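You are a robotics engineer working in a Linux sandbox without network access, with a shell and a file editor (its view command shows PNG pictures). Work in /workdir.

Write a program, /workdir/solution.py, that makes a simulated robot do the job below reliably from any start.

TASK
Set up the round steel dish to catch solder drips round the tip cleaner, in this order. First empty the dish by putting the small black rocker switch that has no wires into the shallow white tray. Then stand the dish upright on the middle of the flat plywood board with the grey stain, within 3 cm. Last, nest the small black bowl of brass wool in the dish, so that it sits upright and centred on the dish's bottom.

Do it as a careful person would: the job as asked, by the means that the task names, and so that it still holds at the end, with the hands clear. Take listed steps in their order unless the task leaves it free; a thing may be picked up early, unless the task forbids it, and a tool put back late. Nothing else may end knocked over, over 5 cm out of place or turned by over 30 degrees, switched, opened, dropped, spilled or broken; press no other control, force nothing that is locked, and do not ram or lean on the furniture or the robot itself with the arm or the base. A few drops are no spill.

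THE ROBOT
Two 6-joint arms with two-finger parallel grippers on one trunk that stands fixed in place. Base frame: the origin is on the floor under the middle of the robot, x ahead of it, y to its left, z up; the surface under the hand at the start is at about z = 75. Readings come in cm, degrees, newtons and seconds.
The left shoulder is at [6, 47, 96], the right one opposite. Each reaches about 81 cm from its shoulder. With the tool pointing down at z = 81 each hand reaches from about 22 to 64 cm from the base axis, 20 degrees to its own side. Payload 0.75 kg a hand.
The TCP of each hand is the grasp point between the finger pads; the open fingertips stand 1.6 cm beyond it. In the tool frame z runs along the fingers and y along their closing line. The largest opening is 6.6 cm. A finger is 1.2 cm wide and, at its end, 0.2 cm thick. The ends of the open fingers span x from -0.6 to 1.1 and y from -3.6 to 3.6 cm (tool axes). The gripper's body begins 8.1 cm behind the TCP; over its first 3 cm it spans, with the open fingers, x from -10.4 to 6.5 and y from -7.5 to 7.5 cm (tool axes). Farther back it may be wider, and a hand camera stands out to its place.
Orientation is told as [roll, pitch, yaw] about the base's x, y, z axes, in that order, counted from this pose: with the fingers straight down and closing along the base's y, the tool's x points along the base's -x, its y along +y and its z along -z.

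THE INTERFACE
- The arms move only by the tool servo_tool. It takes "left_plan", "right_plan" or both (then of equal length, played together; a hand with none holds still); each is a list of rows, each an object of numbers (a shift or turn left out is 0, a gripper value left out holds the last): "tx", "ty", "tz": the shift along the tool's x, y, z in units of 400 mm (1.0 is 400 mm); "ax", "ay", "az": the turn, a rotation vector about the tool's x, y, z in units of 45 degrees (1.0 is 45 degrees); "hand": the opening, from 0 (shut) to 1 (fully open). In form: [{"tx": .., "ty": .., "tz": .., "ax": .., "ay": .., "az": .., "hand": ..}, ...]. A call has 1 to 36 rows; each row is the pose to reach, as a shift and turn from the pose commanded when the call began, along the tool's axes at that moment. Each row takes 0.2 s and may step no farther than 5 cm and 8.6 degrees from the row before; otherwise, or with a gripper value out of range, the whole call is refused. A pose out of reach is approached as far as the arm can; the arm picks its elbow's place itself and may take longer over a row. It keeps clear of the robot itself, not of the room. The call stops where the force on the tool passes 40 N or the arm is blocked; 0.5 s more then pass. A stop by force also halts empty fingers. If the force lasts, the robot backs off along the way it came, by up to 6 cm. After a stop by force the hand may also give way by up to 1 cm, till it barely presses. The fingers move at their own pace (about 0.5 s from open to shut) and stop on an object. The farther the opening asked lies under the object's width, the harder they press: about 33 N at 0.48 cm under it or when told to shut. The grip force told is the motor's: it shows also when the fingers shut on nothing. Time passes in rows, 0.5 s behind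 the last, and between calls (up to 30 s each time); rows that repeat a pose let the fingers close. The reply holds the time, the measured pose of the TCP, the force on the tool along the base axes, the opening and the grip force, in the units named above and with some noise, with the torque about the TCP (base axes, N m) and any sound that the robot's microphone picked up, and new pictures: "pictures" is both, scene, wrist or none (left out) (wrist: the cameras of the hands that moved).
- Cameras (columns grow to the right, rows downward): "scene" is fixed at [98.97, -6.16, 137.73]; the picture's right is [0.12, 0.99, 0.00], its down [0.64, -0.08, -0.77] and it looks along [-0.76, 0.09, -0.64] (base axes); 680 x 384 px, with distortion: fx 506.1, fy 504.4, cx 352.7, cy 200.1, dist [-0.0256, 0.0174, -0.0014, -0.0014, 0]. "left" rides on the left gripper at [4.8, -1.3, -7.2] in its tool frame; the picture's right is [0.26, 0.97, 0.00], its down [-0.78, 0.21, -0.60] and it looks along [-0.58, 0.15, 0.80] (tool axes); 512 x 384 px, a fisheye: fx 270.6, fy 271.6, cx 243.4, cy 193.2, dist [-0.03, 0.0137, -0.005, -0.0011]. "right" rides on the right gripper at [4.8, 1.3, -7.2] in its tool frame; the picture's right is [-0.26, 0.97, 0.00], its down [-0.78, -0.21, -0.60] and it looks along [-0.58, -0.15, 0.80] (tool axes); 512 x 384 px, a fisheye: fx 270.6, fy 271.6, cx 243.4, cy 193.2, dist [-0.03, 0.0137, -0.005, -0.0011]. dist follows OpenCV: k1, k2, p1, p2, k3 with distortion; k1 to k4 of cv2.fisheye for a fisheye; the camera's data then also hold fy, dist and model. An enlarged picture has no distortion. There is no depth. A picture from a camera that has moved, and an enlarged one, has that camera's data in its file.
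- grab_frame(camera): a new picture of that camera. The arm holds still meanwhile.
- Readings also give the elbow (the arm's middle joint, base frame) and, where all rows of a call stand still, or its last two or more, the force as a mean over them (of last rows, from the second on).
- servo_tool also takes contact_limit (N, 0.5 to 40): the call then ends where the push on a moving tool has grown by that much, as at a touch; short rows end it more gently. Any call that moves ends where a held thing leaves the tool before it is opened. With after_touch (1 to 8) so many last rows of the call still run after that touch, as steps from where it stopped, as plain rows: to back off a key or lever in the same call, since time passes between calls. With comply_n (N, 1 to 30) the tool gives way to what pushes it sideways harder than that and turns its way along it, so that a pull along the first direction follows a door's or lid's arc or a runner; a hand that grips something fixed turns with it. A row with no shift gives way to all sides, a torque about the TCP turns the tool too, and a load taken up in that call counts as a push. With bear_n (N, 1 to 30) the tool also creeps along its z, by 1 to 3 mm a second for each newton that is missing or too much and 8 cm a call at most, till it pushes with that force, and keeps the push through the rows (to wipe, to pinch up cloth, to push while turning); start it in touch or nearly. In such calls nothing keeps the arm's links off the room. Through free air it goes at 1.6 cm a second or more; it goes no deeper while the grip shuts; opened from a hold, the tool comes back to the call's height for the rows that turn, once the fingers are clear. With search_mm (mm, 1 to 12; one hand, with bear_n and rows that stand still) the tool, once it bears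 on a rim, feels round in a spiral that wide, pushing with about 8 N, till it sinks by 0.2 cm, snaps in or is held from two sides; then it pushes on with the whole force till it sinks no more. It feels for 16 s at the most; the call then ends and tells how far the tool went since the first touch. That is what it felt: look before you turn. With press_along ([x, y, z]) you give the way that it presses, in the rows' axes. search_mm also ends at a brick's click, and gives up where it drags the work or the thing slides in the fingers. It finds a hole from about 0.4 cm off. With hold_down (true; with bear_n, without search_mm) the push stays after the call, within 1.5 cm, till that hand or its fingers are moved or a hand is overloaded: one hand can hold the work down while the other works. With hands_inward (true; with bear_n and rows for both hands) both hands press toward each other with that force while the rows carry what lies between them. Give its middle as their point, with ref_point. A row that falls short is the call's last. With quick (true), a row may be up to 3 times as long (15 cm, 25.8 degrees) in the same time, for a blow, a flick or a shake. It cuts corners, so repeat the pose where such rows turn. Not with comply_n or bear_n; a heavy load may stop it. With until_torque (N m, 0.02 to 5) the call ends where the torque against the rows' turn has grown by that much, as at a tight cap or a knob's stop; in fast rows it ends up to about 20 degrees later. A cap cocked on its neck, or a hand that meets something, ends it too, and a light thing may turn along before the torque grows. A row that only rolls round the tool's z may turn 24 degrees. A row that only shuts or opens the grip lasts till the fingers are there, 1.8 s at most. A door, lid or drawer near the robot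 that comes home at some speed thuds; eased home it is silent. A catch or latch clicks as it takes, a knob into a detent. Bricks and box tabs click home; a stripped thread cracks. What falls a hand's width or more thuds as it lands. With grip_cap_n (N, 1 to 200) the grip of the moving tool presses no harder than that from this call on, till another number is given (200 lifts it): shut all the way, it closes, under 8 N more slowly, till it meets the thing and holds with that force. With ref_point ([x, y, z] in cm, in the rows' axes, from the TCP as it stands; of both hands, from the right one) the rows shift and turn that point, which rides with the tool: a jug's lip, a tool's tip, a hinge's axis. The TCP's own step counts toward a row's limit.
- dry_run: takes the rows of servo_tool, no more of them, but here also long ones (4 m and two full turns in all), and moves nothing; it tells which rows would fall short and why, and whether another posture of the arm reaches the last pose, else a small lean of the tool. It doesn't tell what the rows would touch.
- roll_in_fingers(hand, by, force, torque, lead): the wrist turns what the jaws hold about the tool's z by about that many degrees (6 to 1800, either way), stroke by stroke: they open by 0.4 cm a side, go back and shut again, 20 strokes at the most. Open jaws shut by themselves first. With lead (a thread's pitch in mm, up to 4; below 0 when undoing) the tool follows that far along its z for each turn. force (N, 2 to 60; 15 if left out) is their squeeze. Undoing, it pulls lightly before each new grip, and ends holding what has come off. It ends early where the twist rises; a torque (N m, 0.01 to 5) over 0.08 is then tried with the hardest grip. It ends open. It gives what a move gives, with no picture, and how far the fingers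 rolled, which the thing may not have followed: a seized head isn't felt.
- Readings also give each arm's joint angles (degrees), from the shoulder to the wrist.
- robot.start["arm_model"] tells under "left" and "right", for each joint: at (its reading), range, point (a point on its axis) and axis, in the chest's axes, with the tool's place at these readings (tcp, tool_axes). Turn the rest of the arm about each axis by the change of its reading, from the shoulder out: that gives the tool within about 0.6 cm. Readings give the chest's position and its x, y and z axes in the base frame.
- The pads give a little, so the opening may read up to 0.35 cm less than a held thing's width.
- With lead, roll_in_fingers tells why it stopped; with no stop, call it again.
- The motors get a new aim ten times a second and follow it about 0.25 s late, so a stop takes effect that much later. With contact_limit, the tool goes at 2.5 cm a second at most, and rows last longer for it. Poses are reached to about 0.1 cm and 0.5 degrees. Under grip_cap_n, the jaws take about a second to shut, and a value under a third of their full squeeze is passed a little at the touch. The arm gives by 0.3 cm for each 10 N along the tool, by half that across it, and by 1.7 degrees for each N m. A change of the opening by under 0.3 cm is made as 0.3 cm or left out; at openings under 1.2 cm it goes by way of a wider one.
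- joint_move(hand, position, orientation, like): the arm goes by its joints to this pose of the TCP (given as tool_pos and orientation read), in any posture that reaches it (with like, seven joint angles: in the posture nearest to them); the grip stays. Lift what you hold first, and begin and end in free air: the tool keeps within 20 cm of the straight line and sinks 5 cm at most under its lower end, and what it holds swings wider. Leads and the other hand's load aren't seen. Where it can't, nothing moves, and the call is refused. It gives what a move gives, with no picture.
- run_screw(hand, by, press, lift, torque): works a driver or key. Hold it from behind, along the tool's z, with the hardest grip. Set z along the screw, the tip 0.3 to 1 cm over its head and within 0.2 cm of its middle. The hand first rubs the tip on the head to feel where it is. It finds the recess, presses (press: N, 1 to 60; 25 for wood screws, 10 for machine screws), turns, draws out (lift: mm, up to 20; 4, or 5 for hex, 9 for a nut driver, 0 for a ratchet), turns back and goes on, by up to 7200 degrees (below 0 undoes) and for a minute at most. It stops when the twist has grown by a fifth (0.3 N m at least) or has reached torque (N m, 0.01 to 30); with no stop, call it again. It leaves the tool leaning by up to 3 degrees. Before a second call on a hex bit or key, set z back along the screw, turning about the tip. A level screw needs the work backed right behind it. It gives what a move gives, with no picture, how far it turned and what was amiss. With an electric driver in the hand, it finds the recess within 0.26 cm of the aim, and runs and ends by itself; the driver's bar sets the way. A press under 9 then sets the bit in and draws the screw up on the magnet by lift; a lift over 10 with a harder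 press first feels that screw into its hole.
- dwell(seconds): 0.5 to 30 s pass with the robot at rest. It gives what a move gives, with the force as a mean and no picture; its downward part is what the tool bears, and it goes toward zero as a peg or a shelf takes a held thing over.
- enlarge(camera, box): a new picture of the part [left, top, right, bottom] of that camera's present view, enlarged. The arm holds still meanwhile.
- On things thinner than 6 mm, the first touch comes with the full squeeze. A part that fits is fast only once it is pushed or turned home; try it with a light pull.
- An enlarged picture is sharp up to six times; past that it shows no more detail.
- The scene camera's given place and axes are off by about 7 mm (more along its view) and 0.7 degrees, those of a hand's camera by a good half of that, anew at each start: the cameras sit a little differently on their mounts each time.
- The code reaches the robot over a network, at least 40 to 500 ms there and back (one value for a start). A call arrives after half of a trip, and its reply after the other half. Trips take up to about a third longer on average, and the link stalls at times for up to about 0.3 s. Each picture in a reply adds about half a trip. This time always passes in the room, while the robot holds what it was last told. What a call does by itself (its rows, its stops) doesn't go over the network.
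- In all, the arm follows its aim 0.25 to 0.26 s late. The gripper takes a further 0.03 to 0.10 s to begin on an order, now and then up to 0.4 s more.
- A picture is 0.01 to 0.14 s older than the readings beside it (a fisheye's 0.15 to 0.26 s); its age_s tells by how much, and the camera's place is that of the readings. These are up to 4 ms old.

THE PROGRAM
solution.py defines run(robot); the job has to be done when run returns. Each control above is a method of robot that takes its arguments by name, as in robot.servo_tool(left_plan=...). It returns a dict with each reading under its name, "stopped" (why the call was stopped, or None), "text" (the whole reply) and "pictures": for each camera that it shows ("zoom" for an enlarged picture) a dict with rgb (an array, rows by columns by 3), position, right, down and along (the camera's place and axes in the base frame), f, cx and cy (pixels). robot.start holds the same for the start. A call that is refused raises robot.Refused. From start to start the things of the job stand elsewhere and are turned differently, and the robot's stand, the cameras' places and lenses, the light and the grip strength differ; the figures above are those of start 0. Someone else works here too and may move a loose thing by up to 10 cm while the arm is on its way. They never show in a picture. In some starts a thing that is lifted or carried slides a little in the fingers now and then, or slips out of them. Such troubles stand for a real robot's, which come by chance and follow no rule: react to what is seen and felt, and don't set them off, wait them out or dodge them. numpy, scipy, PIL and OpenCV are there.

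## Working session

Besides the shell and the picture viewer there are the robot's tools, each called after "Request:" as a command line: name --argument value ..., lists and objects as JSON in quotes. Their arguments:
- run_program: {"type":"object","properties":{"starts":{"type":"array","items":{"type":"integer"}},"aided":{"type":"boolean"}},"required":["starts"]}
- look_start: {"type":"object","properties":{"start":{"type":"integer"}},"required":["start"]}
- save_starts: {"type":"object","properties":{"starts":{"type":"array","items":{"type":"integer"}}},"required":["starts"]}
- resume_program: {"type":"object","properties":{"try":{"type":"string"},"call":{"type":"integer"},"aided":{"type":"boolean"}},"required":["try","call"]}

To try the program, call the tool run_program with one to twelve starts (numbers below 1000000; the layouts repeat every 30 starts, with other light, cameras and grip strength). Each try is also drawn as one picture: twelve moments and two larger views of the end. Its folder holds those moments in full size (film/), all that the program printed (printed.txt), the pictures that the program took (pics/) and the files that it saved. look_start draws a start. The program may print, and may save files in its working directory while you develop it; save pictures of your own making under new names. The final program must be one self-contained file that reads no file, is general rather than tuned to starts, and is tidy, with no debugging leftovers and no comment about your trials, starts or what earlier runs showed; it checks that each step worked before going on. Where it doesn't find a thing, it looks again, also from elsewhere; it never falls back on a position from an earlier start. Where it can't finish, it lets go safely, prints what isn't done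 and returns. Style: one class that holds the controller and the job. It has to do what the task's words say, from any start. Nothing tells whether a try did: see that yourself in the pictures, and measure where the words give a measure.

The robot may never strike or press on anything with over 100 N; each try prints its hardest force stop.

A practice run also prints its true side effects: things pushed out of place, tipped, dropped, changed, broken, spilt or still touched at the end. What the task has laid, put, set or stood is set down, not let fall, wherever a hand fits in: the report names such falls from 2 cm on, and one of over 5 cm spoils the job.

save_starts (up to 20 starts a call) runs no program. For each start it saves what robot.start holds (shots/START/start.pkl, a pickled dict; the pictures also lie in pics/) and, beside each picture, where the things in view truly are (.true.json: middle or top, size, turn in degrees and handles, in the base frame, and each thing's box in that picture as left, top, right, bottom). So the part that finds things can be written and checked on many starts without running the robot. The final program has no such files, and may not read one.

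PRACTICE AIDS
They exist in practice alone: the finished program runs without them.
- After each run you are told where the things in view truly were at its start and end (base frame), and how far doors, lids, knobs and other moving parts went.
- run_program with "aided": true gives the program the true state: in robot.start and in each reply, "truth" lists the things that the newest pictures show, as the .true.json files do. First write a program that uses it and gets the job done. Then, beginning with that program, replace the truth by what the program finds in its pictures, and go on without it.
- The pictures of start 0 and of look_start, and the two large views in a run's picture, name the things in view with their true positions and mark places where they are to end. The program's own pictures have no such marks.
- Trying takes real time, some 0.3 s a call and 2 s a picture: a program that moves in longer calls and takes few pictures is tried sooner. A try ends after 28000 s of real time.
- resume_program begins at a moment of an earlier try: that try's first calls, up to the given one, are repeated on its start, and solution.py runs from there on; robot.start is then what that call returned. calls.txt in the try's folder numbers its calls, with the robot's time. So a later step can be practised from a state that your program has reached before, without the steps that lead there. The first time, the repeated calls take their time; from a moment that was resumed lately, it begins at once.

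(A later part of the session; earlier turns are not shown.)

```bash
cd /workdir && for k in 2 3 4 5 6 7; do echo "== $k"; grep -E "##|!!|PLAN|hold|touch|False|None|calib" runs/013_start$k/printed.txt | cut -c1-150 | grep -v "see .* None 0.00"; done
```

```text
== 2
  [26|10] calib {'left': array([ 0.93,  0.2 , -0.54, -2.74,  0.3 ,  2.76]), 'right': array([-0.57, -0.26, -0.3 ,  1.8 ,  0.45,  2.54]), 'scene': array
  [29|12] PLAN switch left lean 8 strain 0.0 gap 1.26 0.2s
  [48|17] hold switch  slid [0. 0. 0. 0. 0. 0.] tilt 0.0 off [0.38 0.16 0.12] true tilt 1
  [51|19] hold switch  slid [0. 0. 0. 0. 0. 0.] tilt 0.3 off [0.44 0.1  0.04] true tilt 1
  [57|19] touch True 0.62(5) 0.26(5) 0.02(5) -0.02(6) -0.03(9) err [ 0.09 -0.11 -0.03 -0.46 -0.37  0.17] q [ 39.  24. 118.   2.  29.   1.] F [-2.8, 2.
   ## truth switch [35.8, 21.9, 79.0] -> [35.9, 22.1, 76.5] tilt 0
  [63|22] PLAN dish left lean 11 strain 0.1 gap 6.23 0.3s
  [85|27] hold dish 0.40/0.56 0.56/0.57 0.15/0.56 0.47/0.53 0.17/0.50 0.57/0.56 slid [-0.64 -1.2   0.68  7.4  -6.88 -1.32] tilt 10.9 off [-0.37 -0.27 
  [85|27] see left board None 0.27/0.11
  [89|29] hold dish 0.88/0.57 slid [ 0.52  0.47  1.08 -2.67  6.16  1.65] tilt 7.1 off [0.02 0.29 0.32] true tilt 8
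  [89|29] see left board None 0.27/0.14
  [93|31] hold dish 0.98/0.57 slid [ 0.03 -0.13  0.41  2.24  0.21  0.09] tilt 2.3 off [0.19 0.32 0.2 ] true tilt 2
  [93|31] see left board None 0.36/0.18
  [100|32] touch True 1.10(-5) 0.23(0) 0.13(9) 0.08(6) 0.08(6) err [ 0.35  0.14  0.08 -0.05  0.01  0.47] q [ 72.  53.  53. -16.  74.  -2.] F [-8.1, 22
   ## truth dish [33.2, -4.9, 79.5] -> [33.5, -4.5, 78.8] tilt 0
  [106|35] PLAN bowl right lean 12 strain 0.0 gap 3.76 0.7s
  [124|40] hold bowl 1.00/0.72 slid [-0.02  0.08 -0.02  0.22 -0.11 -0.05] tilt 0.4 off [0.07 0.14 0.23] true tilt 0
  [127|42] hold bowl 1.00/0.72 slid [ 0.04 -0.02 -0.06  1.45 -0.02 -0.31] tilt 2.2 off [0.05 0.11 0.25] true tilt 1
  [134|42] touch True 0.77(4) 0.52(5) 0.20(8) 0.15(9) 0.03(11) -0.24(11) err [ 0.03 -0.01 -0.24  0.21  0.5  -0.29] q [58. 36. 90. -1. 42.  6.] F [-7.8
   ## truth dish [33.5, -4.5, 78.8] -> [33.6, -4.8, 78.8] tilt 0
   ## truth bowl [33.9, -4.3, 83.7] -> [33.6, -4.8, 78.6] tilt 0
== 3
  [26|10] calib {'left': array([-0.07, -0.62,  0.1 ,  1.98, -0.23,  0.05]), 'right': array([-1.25, -0.19, -0.28,  2.52,  2.84,  3.99]), 'scene': array
  [29|12] PLAN switch right lean 24 strain 0.5 gap 0.64 0.2s
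  [44|17] hold switch  slid [0. 0. 0. 0. 0. 0.] tilt 0.3 off [-0.06  0.45  0.24] true tilt 0
  [44|17] see right tray None 0.18/0.18
  [47|19] hold switch  slid [0. 0. 0. 0. 0. 0.] tilt 0.6 off [-0.14  0.72  0.25] true tilt 0
  [53|19] touch True 0.58(4) 0.23(6) 0.26(7) 0.26(9) err [ 0.13  0.22  0.26  0.6  -0.27 -0.18] q [66. 56. 58. -5. 40.  2.] F [-3.2, -7.6, 8.6] w 1.99
   ## truth switch [34.8, 9.6, 78.8] -> [34.7, 10.0, 76.5] tilt 0
  [59|22] PLAN dish right lean 11 strain 0.3 gap 2.25 0.4s
  [75|27] hold dish 0.45/0.61 1.00/0.60 slid [-0.04  0.96  0.4  -6.98  0.31 -0.16] tilt 6.8 off [-0.5  -0.13  0.17] true tilt 7
  [79|28] hold dish 1.00/0.61 slid [-0.02 -0.02  0.01 -0.27 -0.1   0.03] tilt 0.9 off [-0.48  0.23  0.18] true tilt 1
  [79|28] see right board None 0.54/0.36 0.40/0.32 0.40/0.32
  [86|29] touch True 0.70(4) 0.24(4) 0.16(6) 0.13(13) err [ 0.07  0.18  0.13  0.1  -0.33  0.18] q [ 63.  38.  87. -20.  63.  35.] F [2.9, 7.5, 12.8] w
   ## truth dish [35.4, -15.2, 80.3] -> [35.1, -15.1, 78.8] tilt 0
  [90|30] see right board None 0.44/0.80 0.54/0.82 0.54/0.82
  [92|32] PLAN bowl right lean 4 strain 0.0 gap 5.94 0.4s
  [113|37] hold bowl 0.80/0.71 slid [ 0.05 -0.02 -0.04  0.53  0.38 -0.03] tilt 0.9 off [-0.61 -0.14  0.22] true tilt 0
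  [114|38] see scene dish None 0.62/0.47 0.19/1.00 0.31/1.00
   !! [115] stopped stopped in row 24 (right hand): the held thing left the tool; the commanded pose is now the measured one
  [117|38] carry False [ 34.71 -14.69  80.23] err [ 0.81  0.05  5.08  0.2  -0.38 -0.51] q [ 49.  22. 101.  -2.  49.  -4.] F [3.6, 4.9, 1.4] w 6.55
   ## truth dish [35.1, -15.1, 78.8] -> [35.4, -15.0, 78.8] tilt 0
   ## truth bowl [54.3, -13.6, 78.5] -> [35.7, -14.9, 78.6] tilt 0
  [119|40] PLAN bowl right lean 8 strain 0.1 gap 0.35 0.9s
  [121|41] see right board None 0.59/0.73 0.49/0.73 0.49/0.73
== 4
  [26|10] calib {'left': array([-0.37,  0.01, -0.51,  1.54,  0.15, -2.1 ]), 'right': array([ 1.07,  0.  ,  0.17, -3.71, -0.52,  3.26]), 'scene': array
  [29|12] PLAN switch left lean 8 strain 0.0 gap 1.26 0.1s
  [46|17] hold switch  slid [0. 0. 0. 0. 0. 0.] tilt 0.2 off [ 0.24 -0.24  0.07] true tilt 0
  [49|19] hold switch  slid [0. 0. 0. 0. 0. 0.] tilt 0.2 off [ 0.33 -0.14  0.05] true tilt 0
  [56|19] touch True 0.69(6) 0.31(6) 0.01(7) -0.02(13) -0.03(14) err [-0.   -0.13 -0.03 -0.44 -0.19 -0.14] q [ 35.  24. 118.  -0.  30.  -0.] F [-9.1, 
   ## truth switch [38.0, 24.6, 78.4] -> [37.7, 24.7, 76.5] tilt 0
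  [62|22] PLAN dish left lean 11 strain 0.1 gap 4.08 0.3s
  [81|27] hold dish 0.88/0.58 slid [-0.09 -0.84  0.41  6.27  0.39  0.07] tilt 6.3 off [ 0.16 -0.05 -0.11] true tilt 7
  [84|28] hold dish 0.90/0.58 slid [ 0.02 -0.01 -0.03  0.23  0.21  0.06] tilt 0.3 off [ 0.18 -0.04 -0.24] true tilt 0
  [84|28] see left board None 0.49/0.25 0.54/0.34 0.54/0.34
  [90|29] touch True 1.01(5) 0.51(4) 0.24(4) -0.21(3) err [-0.02  0.11 -0.21  0.27  0.07 -0.05] q [ 74.  53.  58. -20.  69.   4.] F [-5.1, 16.1, 3.1] 
   ## truth dish [32.8, -4.0, 80.4] -> [32.6, -4.1, 78.8] tilt 0
  [94|30] see left board None 0.61/0.68 0.61/0.68 0.61/0.68
  [95|31] see scene dish False 0.36/1.00 0.54/1.00 0.68/1.00 0.54/1.00 0.68/1.00
  [98|33] PLAN bowl right lean 24 strain 0.0 gap 5.35 0.6s
  [116|38] hold bowl 0.92/0.71 slid [-0.02  0.04 -0.06 -0.28  0.17  0.13] tilt 0.5 off [ 0.01 -0.22  0.15] true tilt 0
  [119|40] hold bowl 0.98/0.71 slid [ 0.01 -0.04 -0.08  0.2   0.36 -0.1 ] tilt 0.9 off [-0.01 -0.35  0.26] true tilt 1
  [129|40] touch True 1.21(6) 0.76(5) 0.26(4) 0.14(7) 0.13(10) 0.09(11) err [ 0.11  0.12  0.09  0.45 -0.08  0.3 ] q [ 56.  30. 103.   7.  22.  -8.] F 
   ## truth bowl [32.9, -3.7, 83.1] -> [32.7, -3.9, 78.6] tilt 0
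  [133|41] see right board None 0.61/0.64 0.61/0.64 0.61/0.64
== 5
  [26|10] calib {'left': array([-0.13, -0.29,  0.14, -0.04,  1.6 , -0.11]), 'right': array([-0.39, -0.59,  0.5 ,  1.55,  0.87,  0.11]), 'scene': array
  [29|12] PLAN switch right lean 28 strain 0.0 gap 0.43 0.1s
  [45|17] hold switch  slid [0. 0. 0. 0. 0. 0.] tilt 0.2 off [-0.52  0.46  0.17] true tilt 2
  [45|17] see right tray None 0.49/0.20 0.49/0.20 0.49/0.20
  [48|19] hold switch  slid [0. 0. 0. 0. 0. 0.] tilt 0.7 off [-0.6   0.45  0.12] true tilt 1
  [48|19] see right tray None 0.57/0.41 0.48/0.41 0.48/0.41
  [55|20] touch True 0.83(5) 0.13(4) 0.13(7) 0.16(8) err [ 0.03  0.1   0.16  0.38 -0.04  0.05] q [64. 60. 51. -5. 40.  5.] F [-11.0, -21.1, 8.0] w 1.9
   ## truth switch [37.3, 11.1, 78.6] -> [36.9, 11.5, 76.5] tilt 0
  [61|23] PLAN dish left lean 12 strain 0.2 gap 4.86 0.3s
  [83|28] hold dish 1.00/0.53 slid [-0.21  0.89  0.48 -6.06  0.43  0.29] tilt 6.0 off [-0.57  0.11  0.08] true tilt 6
  [87|30] hold dish 0.95/0.54 slid [ 0.04  0.03 -0.06 -0.57  0.2  -0.02] tilt 1.0 off [-0.63  0.09  0.26] true tilt 2
  [87|30] see left board None 0.40/0.16 0.62/0.27 0.62/0.27
  [93|31] touch True 0.97(5) 0.45(3) 0.20(5) 0.17(10) 0.16(14) err [ 0.14 -0.13  0.16 -0.35 -0.41  0.21] q [54. 55. 54. 18. 63.  6.] F [10.7, -13.1, 1
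   ## truth dish [33.4, -7.9, 79.9] -> [33.5, -8.1, 78.8] tilt 0
  [99|34] PLAN bowl right lean 0 strain 0.0 gap 3.67 0.6s
  [123|39] hold bowl 0.79/0.74 slid [-0.09 -0.08 -0.02  0.36 -0.83 -0.  ] tilt 0.7 off [-0.58  0.22  0.14] true tilt 0
  [126|41] hold bowl 1.00/0.72 slid [ 0.07 -0.05 -0.07  1.73  0.83  0.04] tilt 2.3 off [-0.68  0.1   0.19] true tilt 1
  [136|41] touch True 1.06(4) 0.68(2) 0.28(5) 0.27(8) 0.07(11) -0.24(10) err [-0.01  0.14 -0.24  0.49 -0.28 -0.02] q [55. 37. 87.  1. 54. -7.] F [-8.4
   ## truth bowl [33.5, -8.4, 83.4] -> [33.5, -8.0, 78.6] tilt 0
== 6
  [26|10] calib {'left': array([-0.53, -0.77,  0.94,  2.64, -1.91,  0.24]), 'right': array([-1.96, -0.3 ,  0.02,  4.13,  0.94, -0.33]), 'scene': array
  [29|12] PLAN switch right lean 28 strain 0.0 gap 0.43 0.2s
  [45|17] hold switch  slid [0. 0. 0. 0. 0. 0.] tilt 0.5 off [0.56 0.2  0.22] true tilt 1
  [45|17] see right tray None 0.18/0.14
  [48|19] hold switch  slid [0. 0. 0. 0. 0. 0.] tilt 0.4 off [0.58 0.46 0.21] true tilt 1
  [48|19] see right tray None 0.48/0.55 0.44/0.57 0.44/0.57
  [55|20] touch True 0.50(5) 0.22(6) 0.21(8) 0.20(8) err [0.13 0.14 0.2  0.39 0.1  0.31] q [63. 52. 67. -4. 32.  1.] F [-8.0, -17.7, 7.7] w 1.88
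   ## truth switch [35.9, 7.8, 78.9] -> [37.7, 7.7, 76.4] tilt 82
   ## truth tray [36.3, 8.2, 75.8] -> [36.7, 7.9, 75.8] tilt 0
  [59|21] see right tray None 0.50/1.00 0.50/1.00 0.50/1.00
  [61|23] PLAN dish right lean 14 strain 0.2 gap 4.53 0.4s
  [76|28] hold dish 0.90/0.36 slid [-0.44 -0.76  0.34  4.99  0.03 -0.69] tilt 4.5 off [ 0.33 -0.21  0.18] true tilt 5
  [76|28] see right board None 0.09/0.04 0.18/0.25 0.18/0.25
  [80|30] hold dish 0.76/0.38 slid [ 0.03 -0.06  0.07  0.23  0.14  0.01] tilt 0.3 off [ 0.09 -0.    0.05] true tilt 1
  [80|30] see right board None 0.49/0.20 0.49/0.20 0.49/0.20
  [87|31] touch True 0.70(5) 0.34(5) 0.04(8) 0.04(11) 0.02(12) err [ 0.15  0.06  0.02  0.43 -0.35 -0.56] q [ 48.  19. 121.   4.  21.  47.] F [-2.3, -1
   ## truth dish [34.1, -11.5, 80.0] -> [34.2, -11.5, 78.8] tilt 0
  [93|34] PLAN bowl right lean 0 strain 0.0 gap 8.47 0.6s
  [108|39] hold bowl 0.87/0.75 slid [-0.22 -0.1  -0.01  0.1  -1.65  0.02] tilt 1.6 off [-0.   -0.23  0.26] true tilt 0
  [109|40] see scene dish None 0.31/0.12
  [111|41] hold bowl 0.94/0.75 slid [ 0.05 -0.03 -0.05  0.87  0.78  0.02] tilt 1.4 off [ 0.12 -0.03  0.26] true tilt 1
  [119|41] touch True 0.83(4) 0.43(4) 0.24(8) 0.17(12) -0.01(13) -0.03(14) -0.10(14) err [ 0.04  0.1  -0.1   0.21 -0.21  0.22] q [53. 34. 92. -3. 54. 
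   ## truth bowl [34.3, -11.6, 83.4] -> [34.2, -11.5, 78.6] tilt 0
== 7
  [26|10] calib {'left': array([-0.76, -0.1 , -0.15,  2.  ,  0.23, -1.19]), 'right': array([-0.57, -0.34,  0.11,  1.82, -0.37, -2.14]), 'scene': array
  [29|12] PLAN switch left lean 16 strain 0.2 gap 0.99 0.2s
  [42|17] hold switch  slid [0. 0. 0. 0. 0. 0.] tilt 0.4 off [ 0.4  -0.11 -0.08] true tilt 2
  [45|19] hold switch  slid [0. 0. 0. 0. 0. 0.] tilt 0.4 off [ 0.36 -0.2  -0.11] true tilt 2
  [54|19] touch True 0.59(4) 0.24(4) -0.09(7) err [ 0.09  0.04 -0.09 -0.05 -0.17 -0.29] q [ 43.  26. 116.   2.  22.  -9.] F [0.2, 0.5, 6.8] w 1.88
   ## truth switch [36.8, 18.1, 78.8] -> [36.9, 18.1, 76.5] tilt 0
  [60|22] PLAN dish left lean 12 strain 0.1 gap 6.66 0.3s
  [82|27] hold dish 1.00/0.43 slid [-0.15  0.78  0.41 -6.18  0.4   0.32] tilt 5.6 off [ 0.15  0.02 -0.04] true tilt 5
  [86|29] hold dish 0.97/0.42 slid [ 0.01  0.05  0.05 -0.17  0.25 -0.07] tilt 1.1 off [ 0.16 -0.02 -0.05] true tilt 2
  [86|29] see left board None 0.40/0.16 0.49/0.25 0.49/0.25
  [92|30] touch True 0.61(4) 0.06(3) -0.04(3) -0.09(3) err [-0.16 -0.04 -0.09 -0.06  0.09 -0.12] q [58. 56. 51. 13. 62. 23.] F [-8.8, 14.0, 3.1] w 0.2
   ## truth dish [32.7, -10.8, 79.8] -> [32.4, -11.2, 78.8] tilt 0
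  [98|33] PLAN bowl right lean 8 strain 0.0 gap 4.81 0.7s
  [118|38] hold bowl 0.69/0.72 0.68/0.78 0.52/0.69 1.00/0.74 slid [-0.14 -0.09 -0.13  0.41 -0.42 -0.02] tilt 0.5 off [0.09 0.16 0.19] true tilt 0
  [121|40] hold bowl 0.75/0.74 slid [ 0.64  0.51  0.31 -6.92  8.3   0.97] tilt 10.0 off [-0.37  0.17 -0.16] true tilt 1
  [124|41] hold bowl 0.77/0.74 slid [ 0.08 -0.08 -0.08  0.82  1.11 -0.35] tilt 1.0 off [-0.27 -0.06 -0.2 ] true tilt 10
  [132|41] touch True 1.04(6) 0.72(5) 0.35(4) 0.11(8) -0.01(9) -0.03(10) -0.07(8) err [ 0.11  0.18 -0.07 -0.12 -0.24 -0.11] q [ 54.  25. 111.  -3.  26
   ## truth bowl [32.7, -10.8, 84.3] -> [32.6, -11.0, 78.6] tilt 0
```

Request:
run_program --starts '[8,9,10,11,12,13,14,15,16,17,18,19]' --aided true

```text
start 8: the program ran to its end; ended at 222 s after 132 calls; force stops 0; side effects: none; picture: runs/014_start8/film.png
truly, at the start (base frame, cm): spare rocker switch middle [53.0, 5.0, 76.5], turned -90.0 degrees; sleeve tray top [39.1, 18.5, 75.4], turned 38.0 degrees; steel dish middle [53.0, 5.0, 77.0], turned -90.0 degrees; plywood offcut middle [34.8, -6.8, 75.9], turned -74.0 degrees; brass wool tip cleaner middle [53.6, -7.7, 76.4], turned 40.0 degrees; sleeve tray middle [39.1, 18.5, 75.8], turned 38.0 degrees; spare switch rocker middle [53.0, 5.0, 77.6], turned to -8.0 degrees (shut -8.0, open 8.0); wooden stick middle [31.0, 36.0, 75.2], turned -76.0 degrees; sponge middle [66.0, -14.0, 76.6]; wax tin middle [66.0, -3.0, 76.0], turned -90.0 degrees; tape measure middle [66.0, 8.0, 78.3], turned -80.0 degrees; pliers handle middle [36.8, 49.0, 75.5], turned to 41.0 degrees (shut 0.0, open 44.0); soldering iron rest middle [55.0, 42.9, 77.7], turned -86.0 degrees
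truly, at the end (base frame, cm): spare rocker switch middle [38.8, 18.7, 76.5], turned -91.0 degrees; sleeve tray top [39.1, 18.5, 75.4], turned 38.0 degrees; steel dish middle [38.2, -2.8, 78.8], turned -86.0 degrees; plywood offcut middle [38.3, -2.4, 75.9], turned -75.0 degrees; brass wool tip cleaner middle [38.3, -2.7, 78.6], turned 47.0 degrees; wooden stick middle [31.0, 36.0, 75.2], turned -76.0 degrees; spare switch rocker middle [38.8, 18.7, 77.6], turned to -8.0 degrees (shut -8.0, open 8.0); sleeve tray middle [39.1, 18.5, 75.8], turned 38.0 degrees; pliers handle middle [36.8, 49.0, 75.5], turned to 41.0 degrees (shut 0.0, open 44.0); flat-nose pliers middle [37.4, 55.1, 75.6], turned -90.0 degrees; soldering iron rest middle [55.0, 42.9, 77.7], turned -86.0 degrees; hinged desk lid middle [45.0, -53.0, 72.9], turned to -0.0 degrees (shut 0.0, open 80.0)
truly, parts that move: spare switch rocker turns from -8 (shut) to 8 (open) degrees: -8 at the start, -8 to -8 on the way, -8 at the end; pliers handle turns from 0 (shut) to 44 (open) degrees: 41 at the start, 41 to 41 on the way, 41 at the end; wired switch rocker turns from -8 (shut) to 8 (open) degrees: -8 at the start, -8 to -8 on the way, -8 at the end; hinged desk lid turns from 0 (shut) to 80 (open) degrees: -0 at the start, -0 to -0 on the way, -0 at the end
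95
  [112|38] hold bowl 1.00/0.72 slid [ 0.05  0.12 -0.02 -0.22 -0.39  0.05] tilt 0.5 off [ 0.08  0.05 -0.05] true tilt 0
  [112|38] see right dish None 0.00/0.00
  [113|39] see scene dish True 0.83/1.00 [38.43 -2.36 76.87] tilt 0 off [0.13 0.34 0.12] true tilt 0
  [114|39] carry True [38.57 -2.19 80.28] err [ 0.29  0.01  5.18  0.55 -1.02 -0.17] q [53. 38. 74.  1. 56.  4.] F [17.0, 20.9, -4.9] w 5.95
  [115|40] hold bowl 0.98/0.71 slid [-0.01 -0.07 -0.1   1.3  -0.21 -0.23] tilt 2.1 off [ 0.04 -0.06  0.15] true tilt 1
  [115|40] see right dish True 0.94/0.39 [38.43 -2.61 76.73] tilt 0 off [ 0.13  0.09 -0.02] true tilt 0
  [117|40] trim True 2 err [-0.06 -0.03 -0.06 -1.1  -1.37 -0.17] q [53. 38. 74.  1. 58.  4.] F [8.6, 10.4, -6.3] w 5.95
  [118|40] move right [38.61 -2.45 80.73] lean 12 err [ 0.11  0.24  0.41  0.5  -0.64 -0.05] q [53. 42. 76.  3. 51.  3.] F [2.2, 5.4, 5.2] w 5.95
  [122|40] touch True 1.11(5) 0.58(4) 0.28(8) 0.17(10) 0.17(9) err [ 0.08  0.02  0.17  0.05 -0.36  0.36] q [53. 42. 76.  3. 50.  2.] F [-5.7, -9.2, 8.6] w 5.95
  [123|40] grip right 6.6 200 -> 6.57 0.0
  [124|40] move right [37.74 -3.58 86.  ] lean 12 err [-0.28 -0.14 -0.52 -0.8   0.58  0.07] q [53. 35. 78.  3. 57.  2.] F [9.6, 11.8, -6.9] w 6.6
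  [125|40] grip right 6.6 200 -> 6.6 0.1
   ## truth bowl [38.7, -2.3, 83.8] -> [38.3, -2.7, 78.6] tilt 0
  [126|41] see right board True 0.77/0.62 [38.38 -2.2  75.  ] tilt 0 off [0.08 0.2  0.  ] true tilt 0
  [126|41] see right dish True 0.97/0.83 [38.24 -2.72 76.79] tilt 0 off [0.04 0.08 0.04] true tilt 0
  [126|41] see right bowl True 1.00/1.00 [38.38 -2.66 77.32] tilt 0 off [0.08 0.04 0.12] true tilt 0
  [126|41] DONE bowl [0.14 0.06 0.53]
  [127|41] move right [ 26. -30. 102.] lean 0 err [-0.02  0.04  0.    0.74  0.07 -0.07] q [ 39. -18. 117.   4.  82.  -3.] F [10.7, 10.3, 3.7] w 6.6
  [128|42] see scene board True 0.88/1.00 [38.34 -2.18 75.  ] tilt 0 off [ 0.04  0.22 -0.  ] true tilt 0
  [129|43] see scene tray True 0.75/1.00 [39.02 18.65 75.  ] tilt 0 off [-0.08  0.15  0.  ] true tilt 0
  [130|44] see scene dish True 0.86/1.00 [38.24 -2.49 76.8 ] tilt 0 off [0.04 0.31 0.05] true tilt 0
  [131|45] see scene bowl True 0.97/1.00 [38.41 -2.43 77.31] tilt 0 off [0.11 0.27 0.11] true tilt 0
  [132|46] see scene switch True 1.00/1.00 [38.69 18.81 75.4 ] tilt 0 off [-0.11  0.11  0.05] true tilt 0
switch to tray: done
dish to board: done
bowl to dish: done
TRUE dish-board 0.41 bowl-dish 0.14 switch-tray 0.36 tilts [0, 0, 0] calls 132 pics 47

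start 9: the program ran to its end; ended at 225 s after 143 calls; force stops 0; side effects: none; picture: runs/014_start9/film.png
truly, at the start (base frame, cm): spare rocker switch middle [58.0, 5.0, 76.5], turned -90.0 degrees; sleeve tray top [43.3, 18.7, 75.4], turned -62.0 degrees; steel dish middle [58.0, 5.0, 77.0], turned -90.0 degrees; plywood offcut middle [38.7, -9.0, 75.9], turned 114.0 degrees; brass wool tip cleaner middle [57.8, -17.5, 76.4], turned 2.0 degrees; sleeve tray middle [43.3, 18.7, 75.8], turned -62.0 degrees; spare switch rocker middle [58.0, 5.0, 77.6], turned to -8.0 degrees (shut -8.0, open 8.0); wooden stick middle [36.0, 36.0, 75.2], turned -76.0 degrees; sponge middle [71.0, -14.0, 76.6]; wax tin middle [71.0, -3.0, 76.0], turned -90.0 degrees
truly, at the end (base frame, cm): spare rocker switch middle [43.2, 18.0, 76.5], turned 5.0 degrees; sleeve tray top [43.3, 18.6, 75.4], turned -62.0 degrees; steel dish middle [38.7, -9.3, 78.8], turned -88.0 degrees; plywood offcut middle [38.7, -9.0, 75.9], turned 114.0 degrees; brass wool tip cleaner middle [38.9, -9.1, 78.6], turned 15.0 degrees; wooden stick middle [36.0, 36.0, 75.2], turned -76.0 degrees; spare switch rocker middle [43.2, 18.0, 77.6], turned to -8.0 degrees (shut -8.0, open 8.0); sleeve tray middle [43.3, 18.6, 75.8], turned -62.0 degrees; pliers handle middle [41.8, 49.0, 75.5], turned to 41.0 degrees (shut 0.0, open 44.0); flat-nose pliers middle [42.4, 55.1, 75.6], turned -90.0 degrees; hinged desk lid middle [50.0, -53.0, 72.9], turned to -0.0 degrees (shut 0.0, open 80.0); soldering iron rest middle [60.0, 43.0, 77.7], turned -86.0 degrees
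truly, parts that move: spare switch rocker turns from -8 (shut) to 8 (open) degrees: -8 at the start, -8 to -8 on the way, -8 at the end; pliers handle turns from 0 (shut) to 44 (open) degrees: 41 at the start, 41 to 41 on the way, 41 at the end; wired switch rocker turns from -8 (shut) to 8 (open) degrees: -8 at the start, -8 to -8 on the way, -8 at the end; hinged desk lid turns from 0 (shut) to 80 (open) degrees: -0 at the start, -0 to -0 on the way, -0 at the end; lid stay tube turns from -5 (shut) to 60 (open) degrees: -0.1 at the start, -0.1 to -0.1 on the way, -0.1 at the end
4
  [123|39] hold bowl 1.00/0.72 slid [ 0.05  0.06  0.01  0.11  0.09 -0.01] tilt 0.7 off [-0.08  0.43  0.2 ] true tilt 0
  [123|39] see right dish None 0.00/0.00
  [124|40] see scene dish True 0.86/1.00 [38.8  -8.69 77.1 ] tilt 0 off [0.1  0.61 0.35] true tilt 0
  [125|40] carry True [38.95 -8.62 80.45] err [ 0.36 -0.11  4.87  0.1  -0.75 -0.16] q [48. 32. 85.  1. 56. -1.] F [15.5, 16.7, -5.3] w 6.04
  [126|41] hold bowl 1.00/0.72 slid [ 0.02 -0.05 -0.05  1.29 -0.07 -0.18] tilt 1.9 off [-0.09  0.24  0.11] true tilt 0
  [126|41] see right dish True 1.00/0.43 [38.52 -8.96 76.8 ] tilt 0 off [-0.18  0.34  0.05] true tilt 0
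  [129|41] trim True 3 err [ 0.05 -0.02 -0.03 -0.86 -0.51  0.24] q [48. 32. 85.  2. 56. -2.] F [9.4, 10.2, -5.1] w 6.04
  [130|41] move right [38.77 -8.76 80.8 ] lean 8 err [ 0.1   0.2   0.14  0.1  -0.31 -0.24] q [48. 36. 87.  3. 50. -2.] F [1.8, 3.0, 4.8] w 6.04
  [133|41] touch True 0.84(5) 0.22(2) 0.20(6) 0.19(11) err [ 0.25  0.13  0.19  0.6  -0.47 -0.09] q [48. 36. 87.  3. 48. -3.] F [2.9, 2.9, 11.3] w 6.04
  [134|41] grip right 6.6 200 -> 6.6 0.2
  [135|41] move right [38.54 -9.4  86.  ] lean 9 err [-0.46 -0.25 -0.69 -0.72  0.53  0.08] q [48. 30. 89.  3. 55. -3.] F [2.0, 4.0, -8.2] w 6.6
  [136|41] grip right 6.6 200 -> 6.6 0.0
   ## truth bowl [39.2, -9.2, 83.7] -> [38.9, -9.1, 78.6] tilt 0
  [137|42] see right board True 0.79/0.61 [38.63 -8.66 74.99] tilt 0 off [-0.07  0.34 -0.01] true tilt 0
  [137|42] see right dish True 0.98/0.83 [38.57 -8.96 76.74] tilt 0 off [-0.13  0.34 -0.01] true tilt 0
  [137|42] see right bowl True 0.97/1.00 [38.76 -8.77 77.25] tilt 0 off [-0.14  0.33  0.05] true tilt 0
  [137|42] DONE bowl [0.19 0.19 0.51]
  [138|42] move right [ 26. -30. 102.] lean 0 err [-0.    0.07  0.07  0.49 -0.47  0.31] q [ 39. -18. 116.   1.  82.  -3.] F [9.4, 10.8, 3.1] w 6.6
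  [139|43] see scene board True 0.93/1.00 [38.65 -8.64 74.99] tilt 0 off [-0.05  0.36 -0.01] true tilt 0
  [140|44] see scene tray True 0.75/1.00 [42.81 18.95 75.  ] tilt 0 off [-0.49  0.35  0.  ] true tilt 0
  [141|45] see scene dish True 0.72/1.00 [38.71 -8.85 76.74] tilt 0 off [ 0.01  0.45 -0.01] true tilt 0
  [142|46] see scene bowl True 0.96/1.00 [38.86 -8.65 77.25] tilt 0 off [-0.04  0.45  0.05] true tilt 0
  [143|47] see scene switch True 1.00/1.00 [42.71 18.39 75.41] tilt 0 off [-0.49  0.39  0.06] true tilt 0
switch to tray: done
dish to board: done
bowl to dish: done
TRUE dish-board 0.30 bowl-dish 0.28 switch-tray 0.61 tilts [0, 0, 0] calls 143 pics 48

start 10: the program ran to its end; ended at 204 s after 129 calls; force stops 0; side effects: none; picture: runs/014_start10/film.png
truly, at the start (base frame, cm): spare rocker switch middle [53.0, 10.0, 76.5], turned -90.0 degrees; sleeve tray top [29.8, 27.3, 75.4], turned 91.0 degrees; steel dish middle [53.0, 10.0, 77.0], turned -90.0 degrees; plywood offcut middle [32.7, -5.8, 75.9], turned -73.0 degrees; brass wool tip cleaner middle [48.7, -3.1, 76.4], turned 168.0 degrees; sleeve tray middle [29.8, 27.3, 75.8], turned 91.0 degrees; spare switch rocker middle [53.0, 10.0, 77.6], turned to -8.0 degrees (shut -8.0, open 8.0); wooden stick middle [31.0, 41.0, 75.2], turned -76.0 degrees; sponge middle [66.0, -9.0, 76.6]; wax tin middle [66.0, 2.0, 76.0], turned -90.0 degrees; pliers handle middle [36.8, 54.0, 75.5], turned to 41.0 degrees (shut 0.0, open 44.0); tape measure middle [66.0, 13.0, 78.3], turned -80.0 degrees; soldering iron rest middle [55.0, 48.0, 77.7], turned -86.0 degrees
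truly, at the end (base frame, cm): spare rocker switch middle [29.6, 27.5, 76.5], turned -91.0 degrees; sleeve tray top [29.8, 27.3, 75.4], turned 91.0 degrees; steel dish middle [32.6, -6.3, 78.8], turned -116.0 degrees; plywood offcut middle [32.7, -5.8, 75.9], turned -73.0 degrees; brass wool tip cleaner middle [32.8, -6.2, 78.6], turned 170.0 degrees; spare switch rocker middle [29.6, 27.5, 77.6], turned to -8.0 degrees (shut -8.0, open 8.0); sleeve tray middle [29.8, 27.3, 75.8], turned 91.0 degrees; wooden stick middle [31.0, 41.0, 75.2], turned -76.0 degrees; pliers handle middle [36.8, 54.0, 75.5], turned to 41.0 degrees (shut 0.0, open 44.0); hinged desk lid middle [45.0, -48.0, 72.9], turned to -0.0 degrees (shut 0.0, open 80.0); flat-nose pliers middle [37.4, 60.1, 75.6], turned -90.0 degrees; soldering iron rest middle [55.0, 48.0, 77.7], turned -86.0 degrees
truly, parts that move: spare switch rocker turns from -8 (shut) to 8 (open) degrees: -8 at the start, -8 to -8 on the way, -8 at the end; pliers handle turns from 0 (shut) to 44 (open) degrees: 41 at the start, 41 to 41 on the way, 41 at the end; hinged desk lid turns from 0 (shut) to 80 (open) degrees: -0 at the start, -0 to -0 on the way, -0 at the end; lid stay tube turns from -5 (shut) to 60 (open) degrees: -0.1 at the start, -0.1 to -0.1 on the way, -0.1 at the end; wired switch rocker turns from -8 (shut) to 8 (open) degrees: -8 at the start, -8 to -8 on the way, -8 at the end
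9 -0.2 ] tilt 1.3 off [0.33 0.32 0.13] true tilt 0
  [108|38] see right dish None 0.00/0.00
  [109|39] see scene dish True 0.65/0.43 [33.28 -5.67 76.94] tilt 0 off [0.68 0.23 0.19] true tilt 0
  [110|39] carry True [33.37 -5.53 80.29] err [ 0.22 -0.05  4.86  0.12 -0.4  -0.13] q [57. 29. 92. -2. 49. 10.] F [11.8, 15.3, -5.1] w 6.07
  [111|40] hold bowl 1.00/0.72 slid [ 0.07 -0.09 -0.11  1.18  0.26 -0.24] tilt 1.4 off [0.29 0.21 0.19] true tilt 1
  [111|40] see right dish True 1.00/0.40 [32.92 -5.73 76.86] tilt 0 off [0.32 0.17 0.11] true tilt 0
  [113|40] trim True 2 err [-0.04  0.09 -0.08 -0.6  -0.07 -0.04] q [57. 29. 92. -1. 49.  9.] F [8.9, 13.1, -5.6] w 6.07
  [114|40] move right [33.14 -5.54 80.82] lean 13 err [ 0.04  0.13  0.04  0.16 -0.44 -0.08] q [57. 33. 94. -1. 42.  9.] F [0.4, 1.9, 4.4] w 6.07
  [119|40] touch True 0.74(4) 0.34(5) 0.23(8) 0.12(10) 0.02(11) 0.02(13) err [ 0.16  0.08  0.02  0.35 -0.38 -0.05] q [57. 34. 94. -0. 41.  9.] F [-2.0, -0.8, 12.8] w 6.07
  [120|40] grip right 6.6 200 -> 6.51 0.1
  [121|40] move right [32.43 -6.7  86.  ] lean 13 err [-0.29 -0.38 -0.85 -0.78  0.65 -0.23] q [57. 26. 97. -0. 48.  8.] F [7.5, 12.5, -7.1] w 6.59
  [122|40] grip right 6.6 200 -> 6.59 0.1
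   ## truth dish [32.6, -5.9, 78.8] -> [32.6, -6.3, 78.8] tilt 0
   ## truth bowl [33.1, -6.0, 83.5] -> [32.8, -6.2, 78.6] tilt 0
  [123|41] see right board True 0.79/0.59 [33.16 -5.63 75.  ] tilt 0 off [ 0.46  0.17 -0.  ] true tilt 0
  [123|41] see right dish True 1.00/0.81 [32.98 -6.08 76.79] tilt 0 off [0.38 0.22 0.04] true tilt 0
  [123|41] see right bowl True 0.93/1.00 [33.11 -6.01 77.35] tilt 0 off [0.31 0.19 0.15] true tilt 0
  [123|41] DONE bowl [0.13 0.07 0.56]
  [124|41] move right [ 26. -30. 102.] lean 0 err [-0.07 -0.06 -0.03  0.64 -0.17  0.  ] q [ 40. -18. 117.  -0.  82.  -0.] F [8.8, 9.8, 1.6] w 6.59
  [125|42] see scene board True 0.91/1.00 [33.18 -5.67 74.99] tilt 0 off [ 0.48  0.13 -0.01] true tilt 0
  [126|43] see scene tray True 0.75/1.00 [29.83 27.21 75.02] tilt 0 off [ 0.03 -0.09  0.02] true tilt 0
  [127|44] see scene dish True 0.74/1.00 [33.27 -6.07 76.79] tilt 0 off [0.67 0.23 0.04] true tilt 0
  [128|45] see scene bowl True 1.00/1.00 [33.41 -5.97 77.34] tilt 0 off [0.61 0.23 0.14] true tilt 0
  [129|46] see scene switch True 0.99/1.00 [29.67 27.53 75.41] tilt 0 off [0.07 0.03 0.06] true tilt 0
switch to tray: done
dish to board: done
bowl to dish: done
TRUE dish-board 0.51 bowl-dish 0.22 switch-tray 0.28 tilts [0, 0, 0] calls 129 pics 47

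start 11: the program ran to its end; ended at 215 s after 140 calls; force stops 1, the hardest at 40 N; side effects: none; picture: runs/014_start11/film.png
truly, at the start (base frame, cm): spare rocker switch middle [53.0, 0.0, 76.5], turned -90.0 degrees; sleeve tray top [38.0, 16.1, 75.4], turned 66.0 degrees; steel dish middle [53.0, 0.0, 77.0], turned -90.0 degrees; plywood offcut middle [32.8, -11.2, 75.9], turned 93.0 degrees; brass wool tip cleaner middle [47.9, -23.2, 76.4], turned -74.0 degrees; sleeve tray middle [38.0, 16.1, 75.8], turned 66.0 degrees; wooden stick middle [31.0, 31.0, 75.2], turned -76.0 degrees; spare switch rocker middle [53.0, 0.0, 77.6], turned to -8.0 degrees (shut -8.0, open 8.0); pliers handle middle [36.8, 44.0, 75.5], turned to 41.0 degrees (shut 0.0, open 44.0); soldering iron rest middle [55.0, 38.0, 77.7], turned -86.0 degrees; tape measure middle [66.0, 3.0, 78.3], turned -80.0 degrees; light bar middle [65.5, 29.5, 75.5], turned -90.0 degrees; sponge middle [66.0, -19.0, 76.6]
truly, at the end (base frame, cm): spare rocker switch middle [37.8, 16.7, 76.5], turned -114.0 degrees; sleeve tray top [38.0, 16.0, 75.4], turned 66.0 degrees; steel dish middle [33.1, -11.3, 78.8], turned -137.0 degrees; plywood offcut middle [32.8, -11.2, 75.9], turned 94.0 degrees; brass wool tip cleaner middle [33.1, -11.2, 78.6], turned -50.0 degrees; wooden stick middle [31.0, 31.0, 75.2], turned -76.0 degrees; spare switch rocker middle [37.8, 16.7, 77.6], turned to -8.0 degrees (shut -8.0, open 8.0); pliers handle middle [36.8, 44.0, 75.5], turned to 41.0 degrees (shut 0.0, open 44.0); sleeve tray middle [38.0, 16.0, 75.8], turned 66.0 degrees; flat-nose pliers middle [37.4, 50.1, 75.6], turned -90.0 degrees; wired switch rocker middle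 [24.2, 57.1, 76.5], turned to -8.0 degrees (shut -8.0, open 8.0); wired rocker switch middle [24.8, 57.8, 75.9], turned -36.0 degrees; soldering iron rest middle [55.0, 38.0, 77.7], turned -86.0 degrees; hinged desk lid middle [45.0, -58.0, 72.9], turned to -0.0 degrees (shut 0.0, open 80.0)
truly, parts that move: spare switch rocker turns from -8 (shut) to 8 (open) degrees: -8 at the start, -8 to -8 on the way, -8 at the end; pliers handle turns from 0 (shut) to 44 (open) degrees: 41 at the start, 41 to 41 on the way, 41 at the end; wired switch rocker turns from -8 (shut) to 8 (open) degrees: -8 at the start, -8 to -8 on the way, -8 at the end; hinged desk lid turns from 0 (shut) to 80 (open) degrees: -0 at the start, -0 to -0 on the way, -0 at the end; lid stay tube turns from -5 (shut) to 60 (open) degrees: -0.1 at the start, -0.1 to -0.1 on the way, -0.1 at the end
 -0.44 -0.  ] tilt 0.4 off [-0.35  0.59  0.16] true tilt 0
  [121|43] see right dish None 0.00/0.00
  [122|44] see scene dish True 0.67/1.00 [ 32.87 -10.85  77.13] tilt 0 off [-0.13  0.45  0.38] true tilt 0
  [123|44] carry True [ 32.65 -10.87  80.25] err [ 0.37  0.04  4.98  0.15 -0.92  0.25] q [51. 27. 92.  3. 61.  9.] F [12.2, 12.9, -4.7] w 6.01
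  [124|45] hold bowl 0.92/0.71 slid [-0.03 -0.05 -0.04  0.71 -0.62 -0.  ] tilt 1.9 off [-0.48  0.23  0.25] true tilt 1
  [124|45] see right dish True 0.97/0.44 [ 32.5  -11.04  76.91] tilt 0 off [-0.5   0.26  0.16] true tilt 0
  [125|45] trim True 1 err [ -0.01  -0.     0.01   0.01  -0.82 -12.  ] q [51. 27. 92.  4. 62.  9.] F [10.2, 12.5, -6.8] w 6.01
  [126|45] move right [ 32.6  -10.88  80.7 ] lean 1 err [-0.08 -0.03  0.06 -0.02 -0.01 -0.09] q [51. 32. 94.  4. 56. -4.] F [-0.5, -0.4, 3.4] w 6.01
  [130|45] touch True 0.76(3) 0.35(5) 0.17(6) 0.17(10) 0.06(13) err [ 0.04  0.07  0.06  0.38  0.23 -0.24] q [51. 33. 94.  5. 55. -4.] F [-5.0, -4.9, 13.4] w 5.98
  [131|45] grip right 6.6 200 -> 6.58 0.0
  [132|45] move right [ 32.76 -10.86  86.  ] lean 1 err [-0.25 -0.45 -0.53 -0.81  0.43 -0.31] q [51. 27. 92.  4. 64. -4.] F [-0.4, 0.5, -8.5] w 6.6
  [133|45] grip right 6.6 200 -> 6.6 0.0
   ## truth bowl [33.4, -11.2, 83.7] -> [33.1, -11.2, 78.6] tilt 0
  [134|46] see right board True 0.83/0.62 [ 32.39 -10.96  75.01] tilt 0 off [-0.41  0.24  0.01] true tilt 0
  [134|46] see right dish True 1.00/0.82 [ 32.64 -11.04  76.86] tilt 0 off [-0.46  0.26  0.11] true tilt 0
  [134|46] see right bowl True 0.94/1.00 [ 32.63 -10.99  77.38] tilt 0 off [-0.47  0.21  0.18] true tilt 0
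  [134|46] DONE bowl [-0.01  0.05  0.52]
  [135|46] move right [ 26. -30. 102.] lean 0 err [ 0.14  0.1   0.3   0.38 -0.12  0.63] q [ 38. -18. 116.   4.  83.   2.] F [8.7, 7.6, 0.0] w 6.6
  [136|47] see scene board True 0.91/1.00 [ 32.44 -10.97  75.01] tilt 0 off [-0.36  0.23  0.01] true tilt 0
  [137|48] see scene tray True 0.82/1.00 [37.09 16.33 75.  ] tilt 0 off [-0.91  0.33  0.  ] true tilt 0
  [138|49] see scene dish True 0.78/1.00 [ 32.84 -10.91  76.87] tilt 0 off [-0.26  0.39  0.12] true tilt 0
  [139|50] see scene bowl True 0.96/1.00 [ 32.83 -10.87  77.38] tilt 0 off [-0.27  0.33  0.18] true tilt 0
  [140|51] see scene switch True 1.00/1.00 [36.87 17.05 75.41] tilt 0 off [-0.93  0.35  0.06] true tilt 0
switch to tray: done
dish to board: done
bowl to dish: done
TRUE dish-board 0.32 bowl-dish 0.10 switch-tray 0.73 tilts [0, 0, 0] calls 140 pics 52

start 12: the program ran to its end; ended at 245 s after 142 calls; force stops 0; side effects: tip cleaner tipped; picture: runs/014_start12/film.png
truly, at the start (base frame, cm): spare rocker switch middle [53.0, 5.0, 76.5], turned -90.0 degrees; sleeve tray top [35.6, 13.5, 75.4], turned 130.0 degrees; steel dish middle [53.0, 5.0, 77.0], turned -90.0 degrees; plywood offcut middle [36.9, -13.1, 75.9], turned -13.0 degrees; brass wool tip cleaner middle [55.1, -10.1, 76.4], turned -28.0 degrees; sleeve tray middle [35.6, 13.5, 75.8], turned 130.0 degrees; spare switch rocker middle [53.0, 5.0, 77.6], turned to -8.0 degrees (shut -8.0, open 8.0); sponge middle [66.0, -14.0, 76.6]; wooden stick middle [31.0, 36.0, 75.2], turned -76.0 degrees; wax tin middle [66.0, -3.0, 76.0], turned -90.0 degrees; tape measure middle [66.0, 8.0, 78.3], turned -80.0 degrees
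truly, at the end (base frame, cm): spare rocker switch middle [35.2, 13.8, 76.5], turned -104.0 degrees; sleeve tray top [35.6, 13.5, 75.4], turned 130.0 degrees; steel dish middle [35.5, -12.7, 78.8], turned -115.0 degrees; plywood offcut middle [36.9, -13.1, 75.9], turned -13.0 degrees; brass wool tip cleaner middle [44.5, -9.6, 79.9], turned -77.0 degrees; wooden stick middle [31.0, 36.0, 75.2], turned -76.0 degrees; spare switch rocker middle [35.2, 13.8, 77.6], turned to -8.0 degrees (shut -8.0, open 8.0); sleeve tray middle [35.6, 13.5, 75.8], turned 130.0 degrees; pliers handle middle [36.8, 49.0, 75.5], turned to 41.0 degrees (shut 0.0, open 44.0); flat-nose pliers middle [37.4, 55.1, 75.6], turned -90.0 degrees; soldering iron rest middle [55.0, 42.9, 77.7], turned -86.0 degrees; wired rocker switch middle [24.8, 62.8, 75.9], turned -36.0 degrees; hinged desk lid middle [45.0, -53.0, 72.9], turned to -0.0 degrees (shut 0.0, open 80.0)
truly, parts that move: spare switch rocker turns from -8 (shut) to 8 (open) degrees: -8 at the start, -8 to -8 on the way, -8 at the end; pliers handle turns from 0 (shut) to 44 (open) degrees: 41 at the start, 41 to 41 on the way, 41 at the end; wired switch rocker turns from -8 (shut) to 8 (open) degrees: -8 at the start, -8 to -8 on the way, -8 at the end; hinged desk lid turns from 0 (shut) to 80 (open) degrees: -0 at the start, -0 to -0 on the way, -0 at the end; lid stay tube turns from -5 (shut) to 60 (open) degrees: -0.1 at the start, -0.1 to -0.1 on the way, -0.1 at the end
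71  77.  ] tilt 0 off [ 0.54 -0.11  0.25] true tilt 0
   !! [123] stopped stopped in row 19 (right hand): the held thing left the tool; the commanded pose is now the measured one
  [124|39] grip right 6.6 200 -> 6.59 0.0
  [125|39] grip right 6.6 200 -> 6.59 0.0
  [125|39] carry False [ 36.01 -12.59  80.62] err [ 3.39  0.58  4.93  0.36 -0.39 -2.32] q [46. 26. 95.  1. 48.  1.] F [-6.0, -6.3, -1.3] w 6.59
   ## truth bowl [55.3, -9.9, 78.9] -> [44.5, -9.6, 79.9] tilt 88
  [126|40] see scene dish True 0.55/0.58 0.52/0.58 0.69/0.58 [ 36.52 -12.65  77.25] tilt 5 off [ 0.88 -0.05  0.5 ] true tilt 0
  [127|41] see scene bowl False 0.31/0.71 0.26/0.74 0.37/0.79 0.26/0.74 0.37/0.79
  [128|41] move right [ 26. -30. 102.] lean 0 err [ 0.13 -0.13 -0.13  0.18 -0.45  0.15] q [ 40. -18. 116.   0.  82.   0.] F [9.0, 8.5, 1.9] w 6.59
  [129|42] see scene bowl False 0.14/1.00
  [130|42] move right [ 36.18 -15.41  92.03] lean 3 err [-0.3  -0.01 -0.34 -0.56  0.47 -0.14] q [46. 18. 94.  0. 67.  1.] F [-9.9, -10.5, -0.9] w 6.59
  [131|43] see right bowl False 0.04/1.00
  [132|43] move right [ 26. -30. 102.] lean 0 err [ 0.3   0.12  0.38  0.46 -0.48  0.44] q [ 40. -17. 115.   0.  83.   0.] F [9.6, 10.1, 2.0] w 6.59
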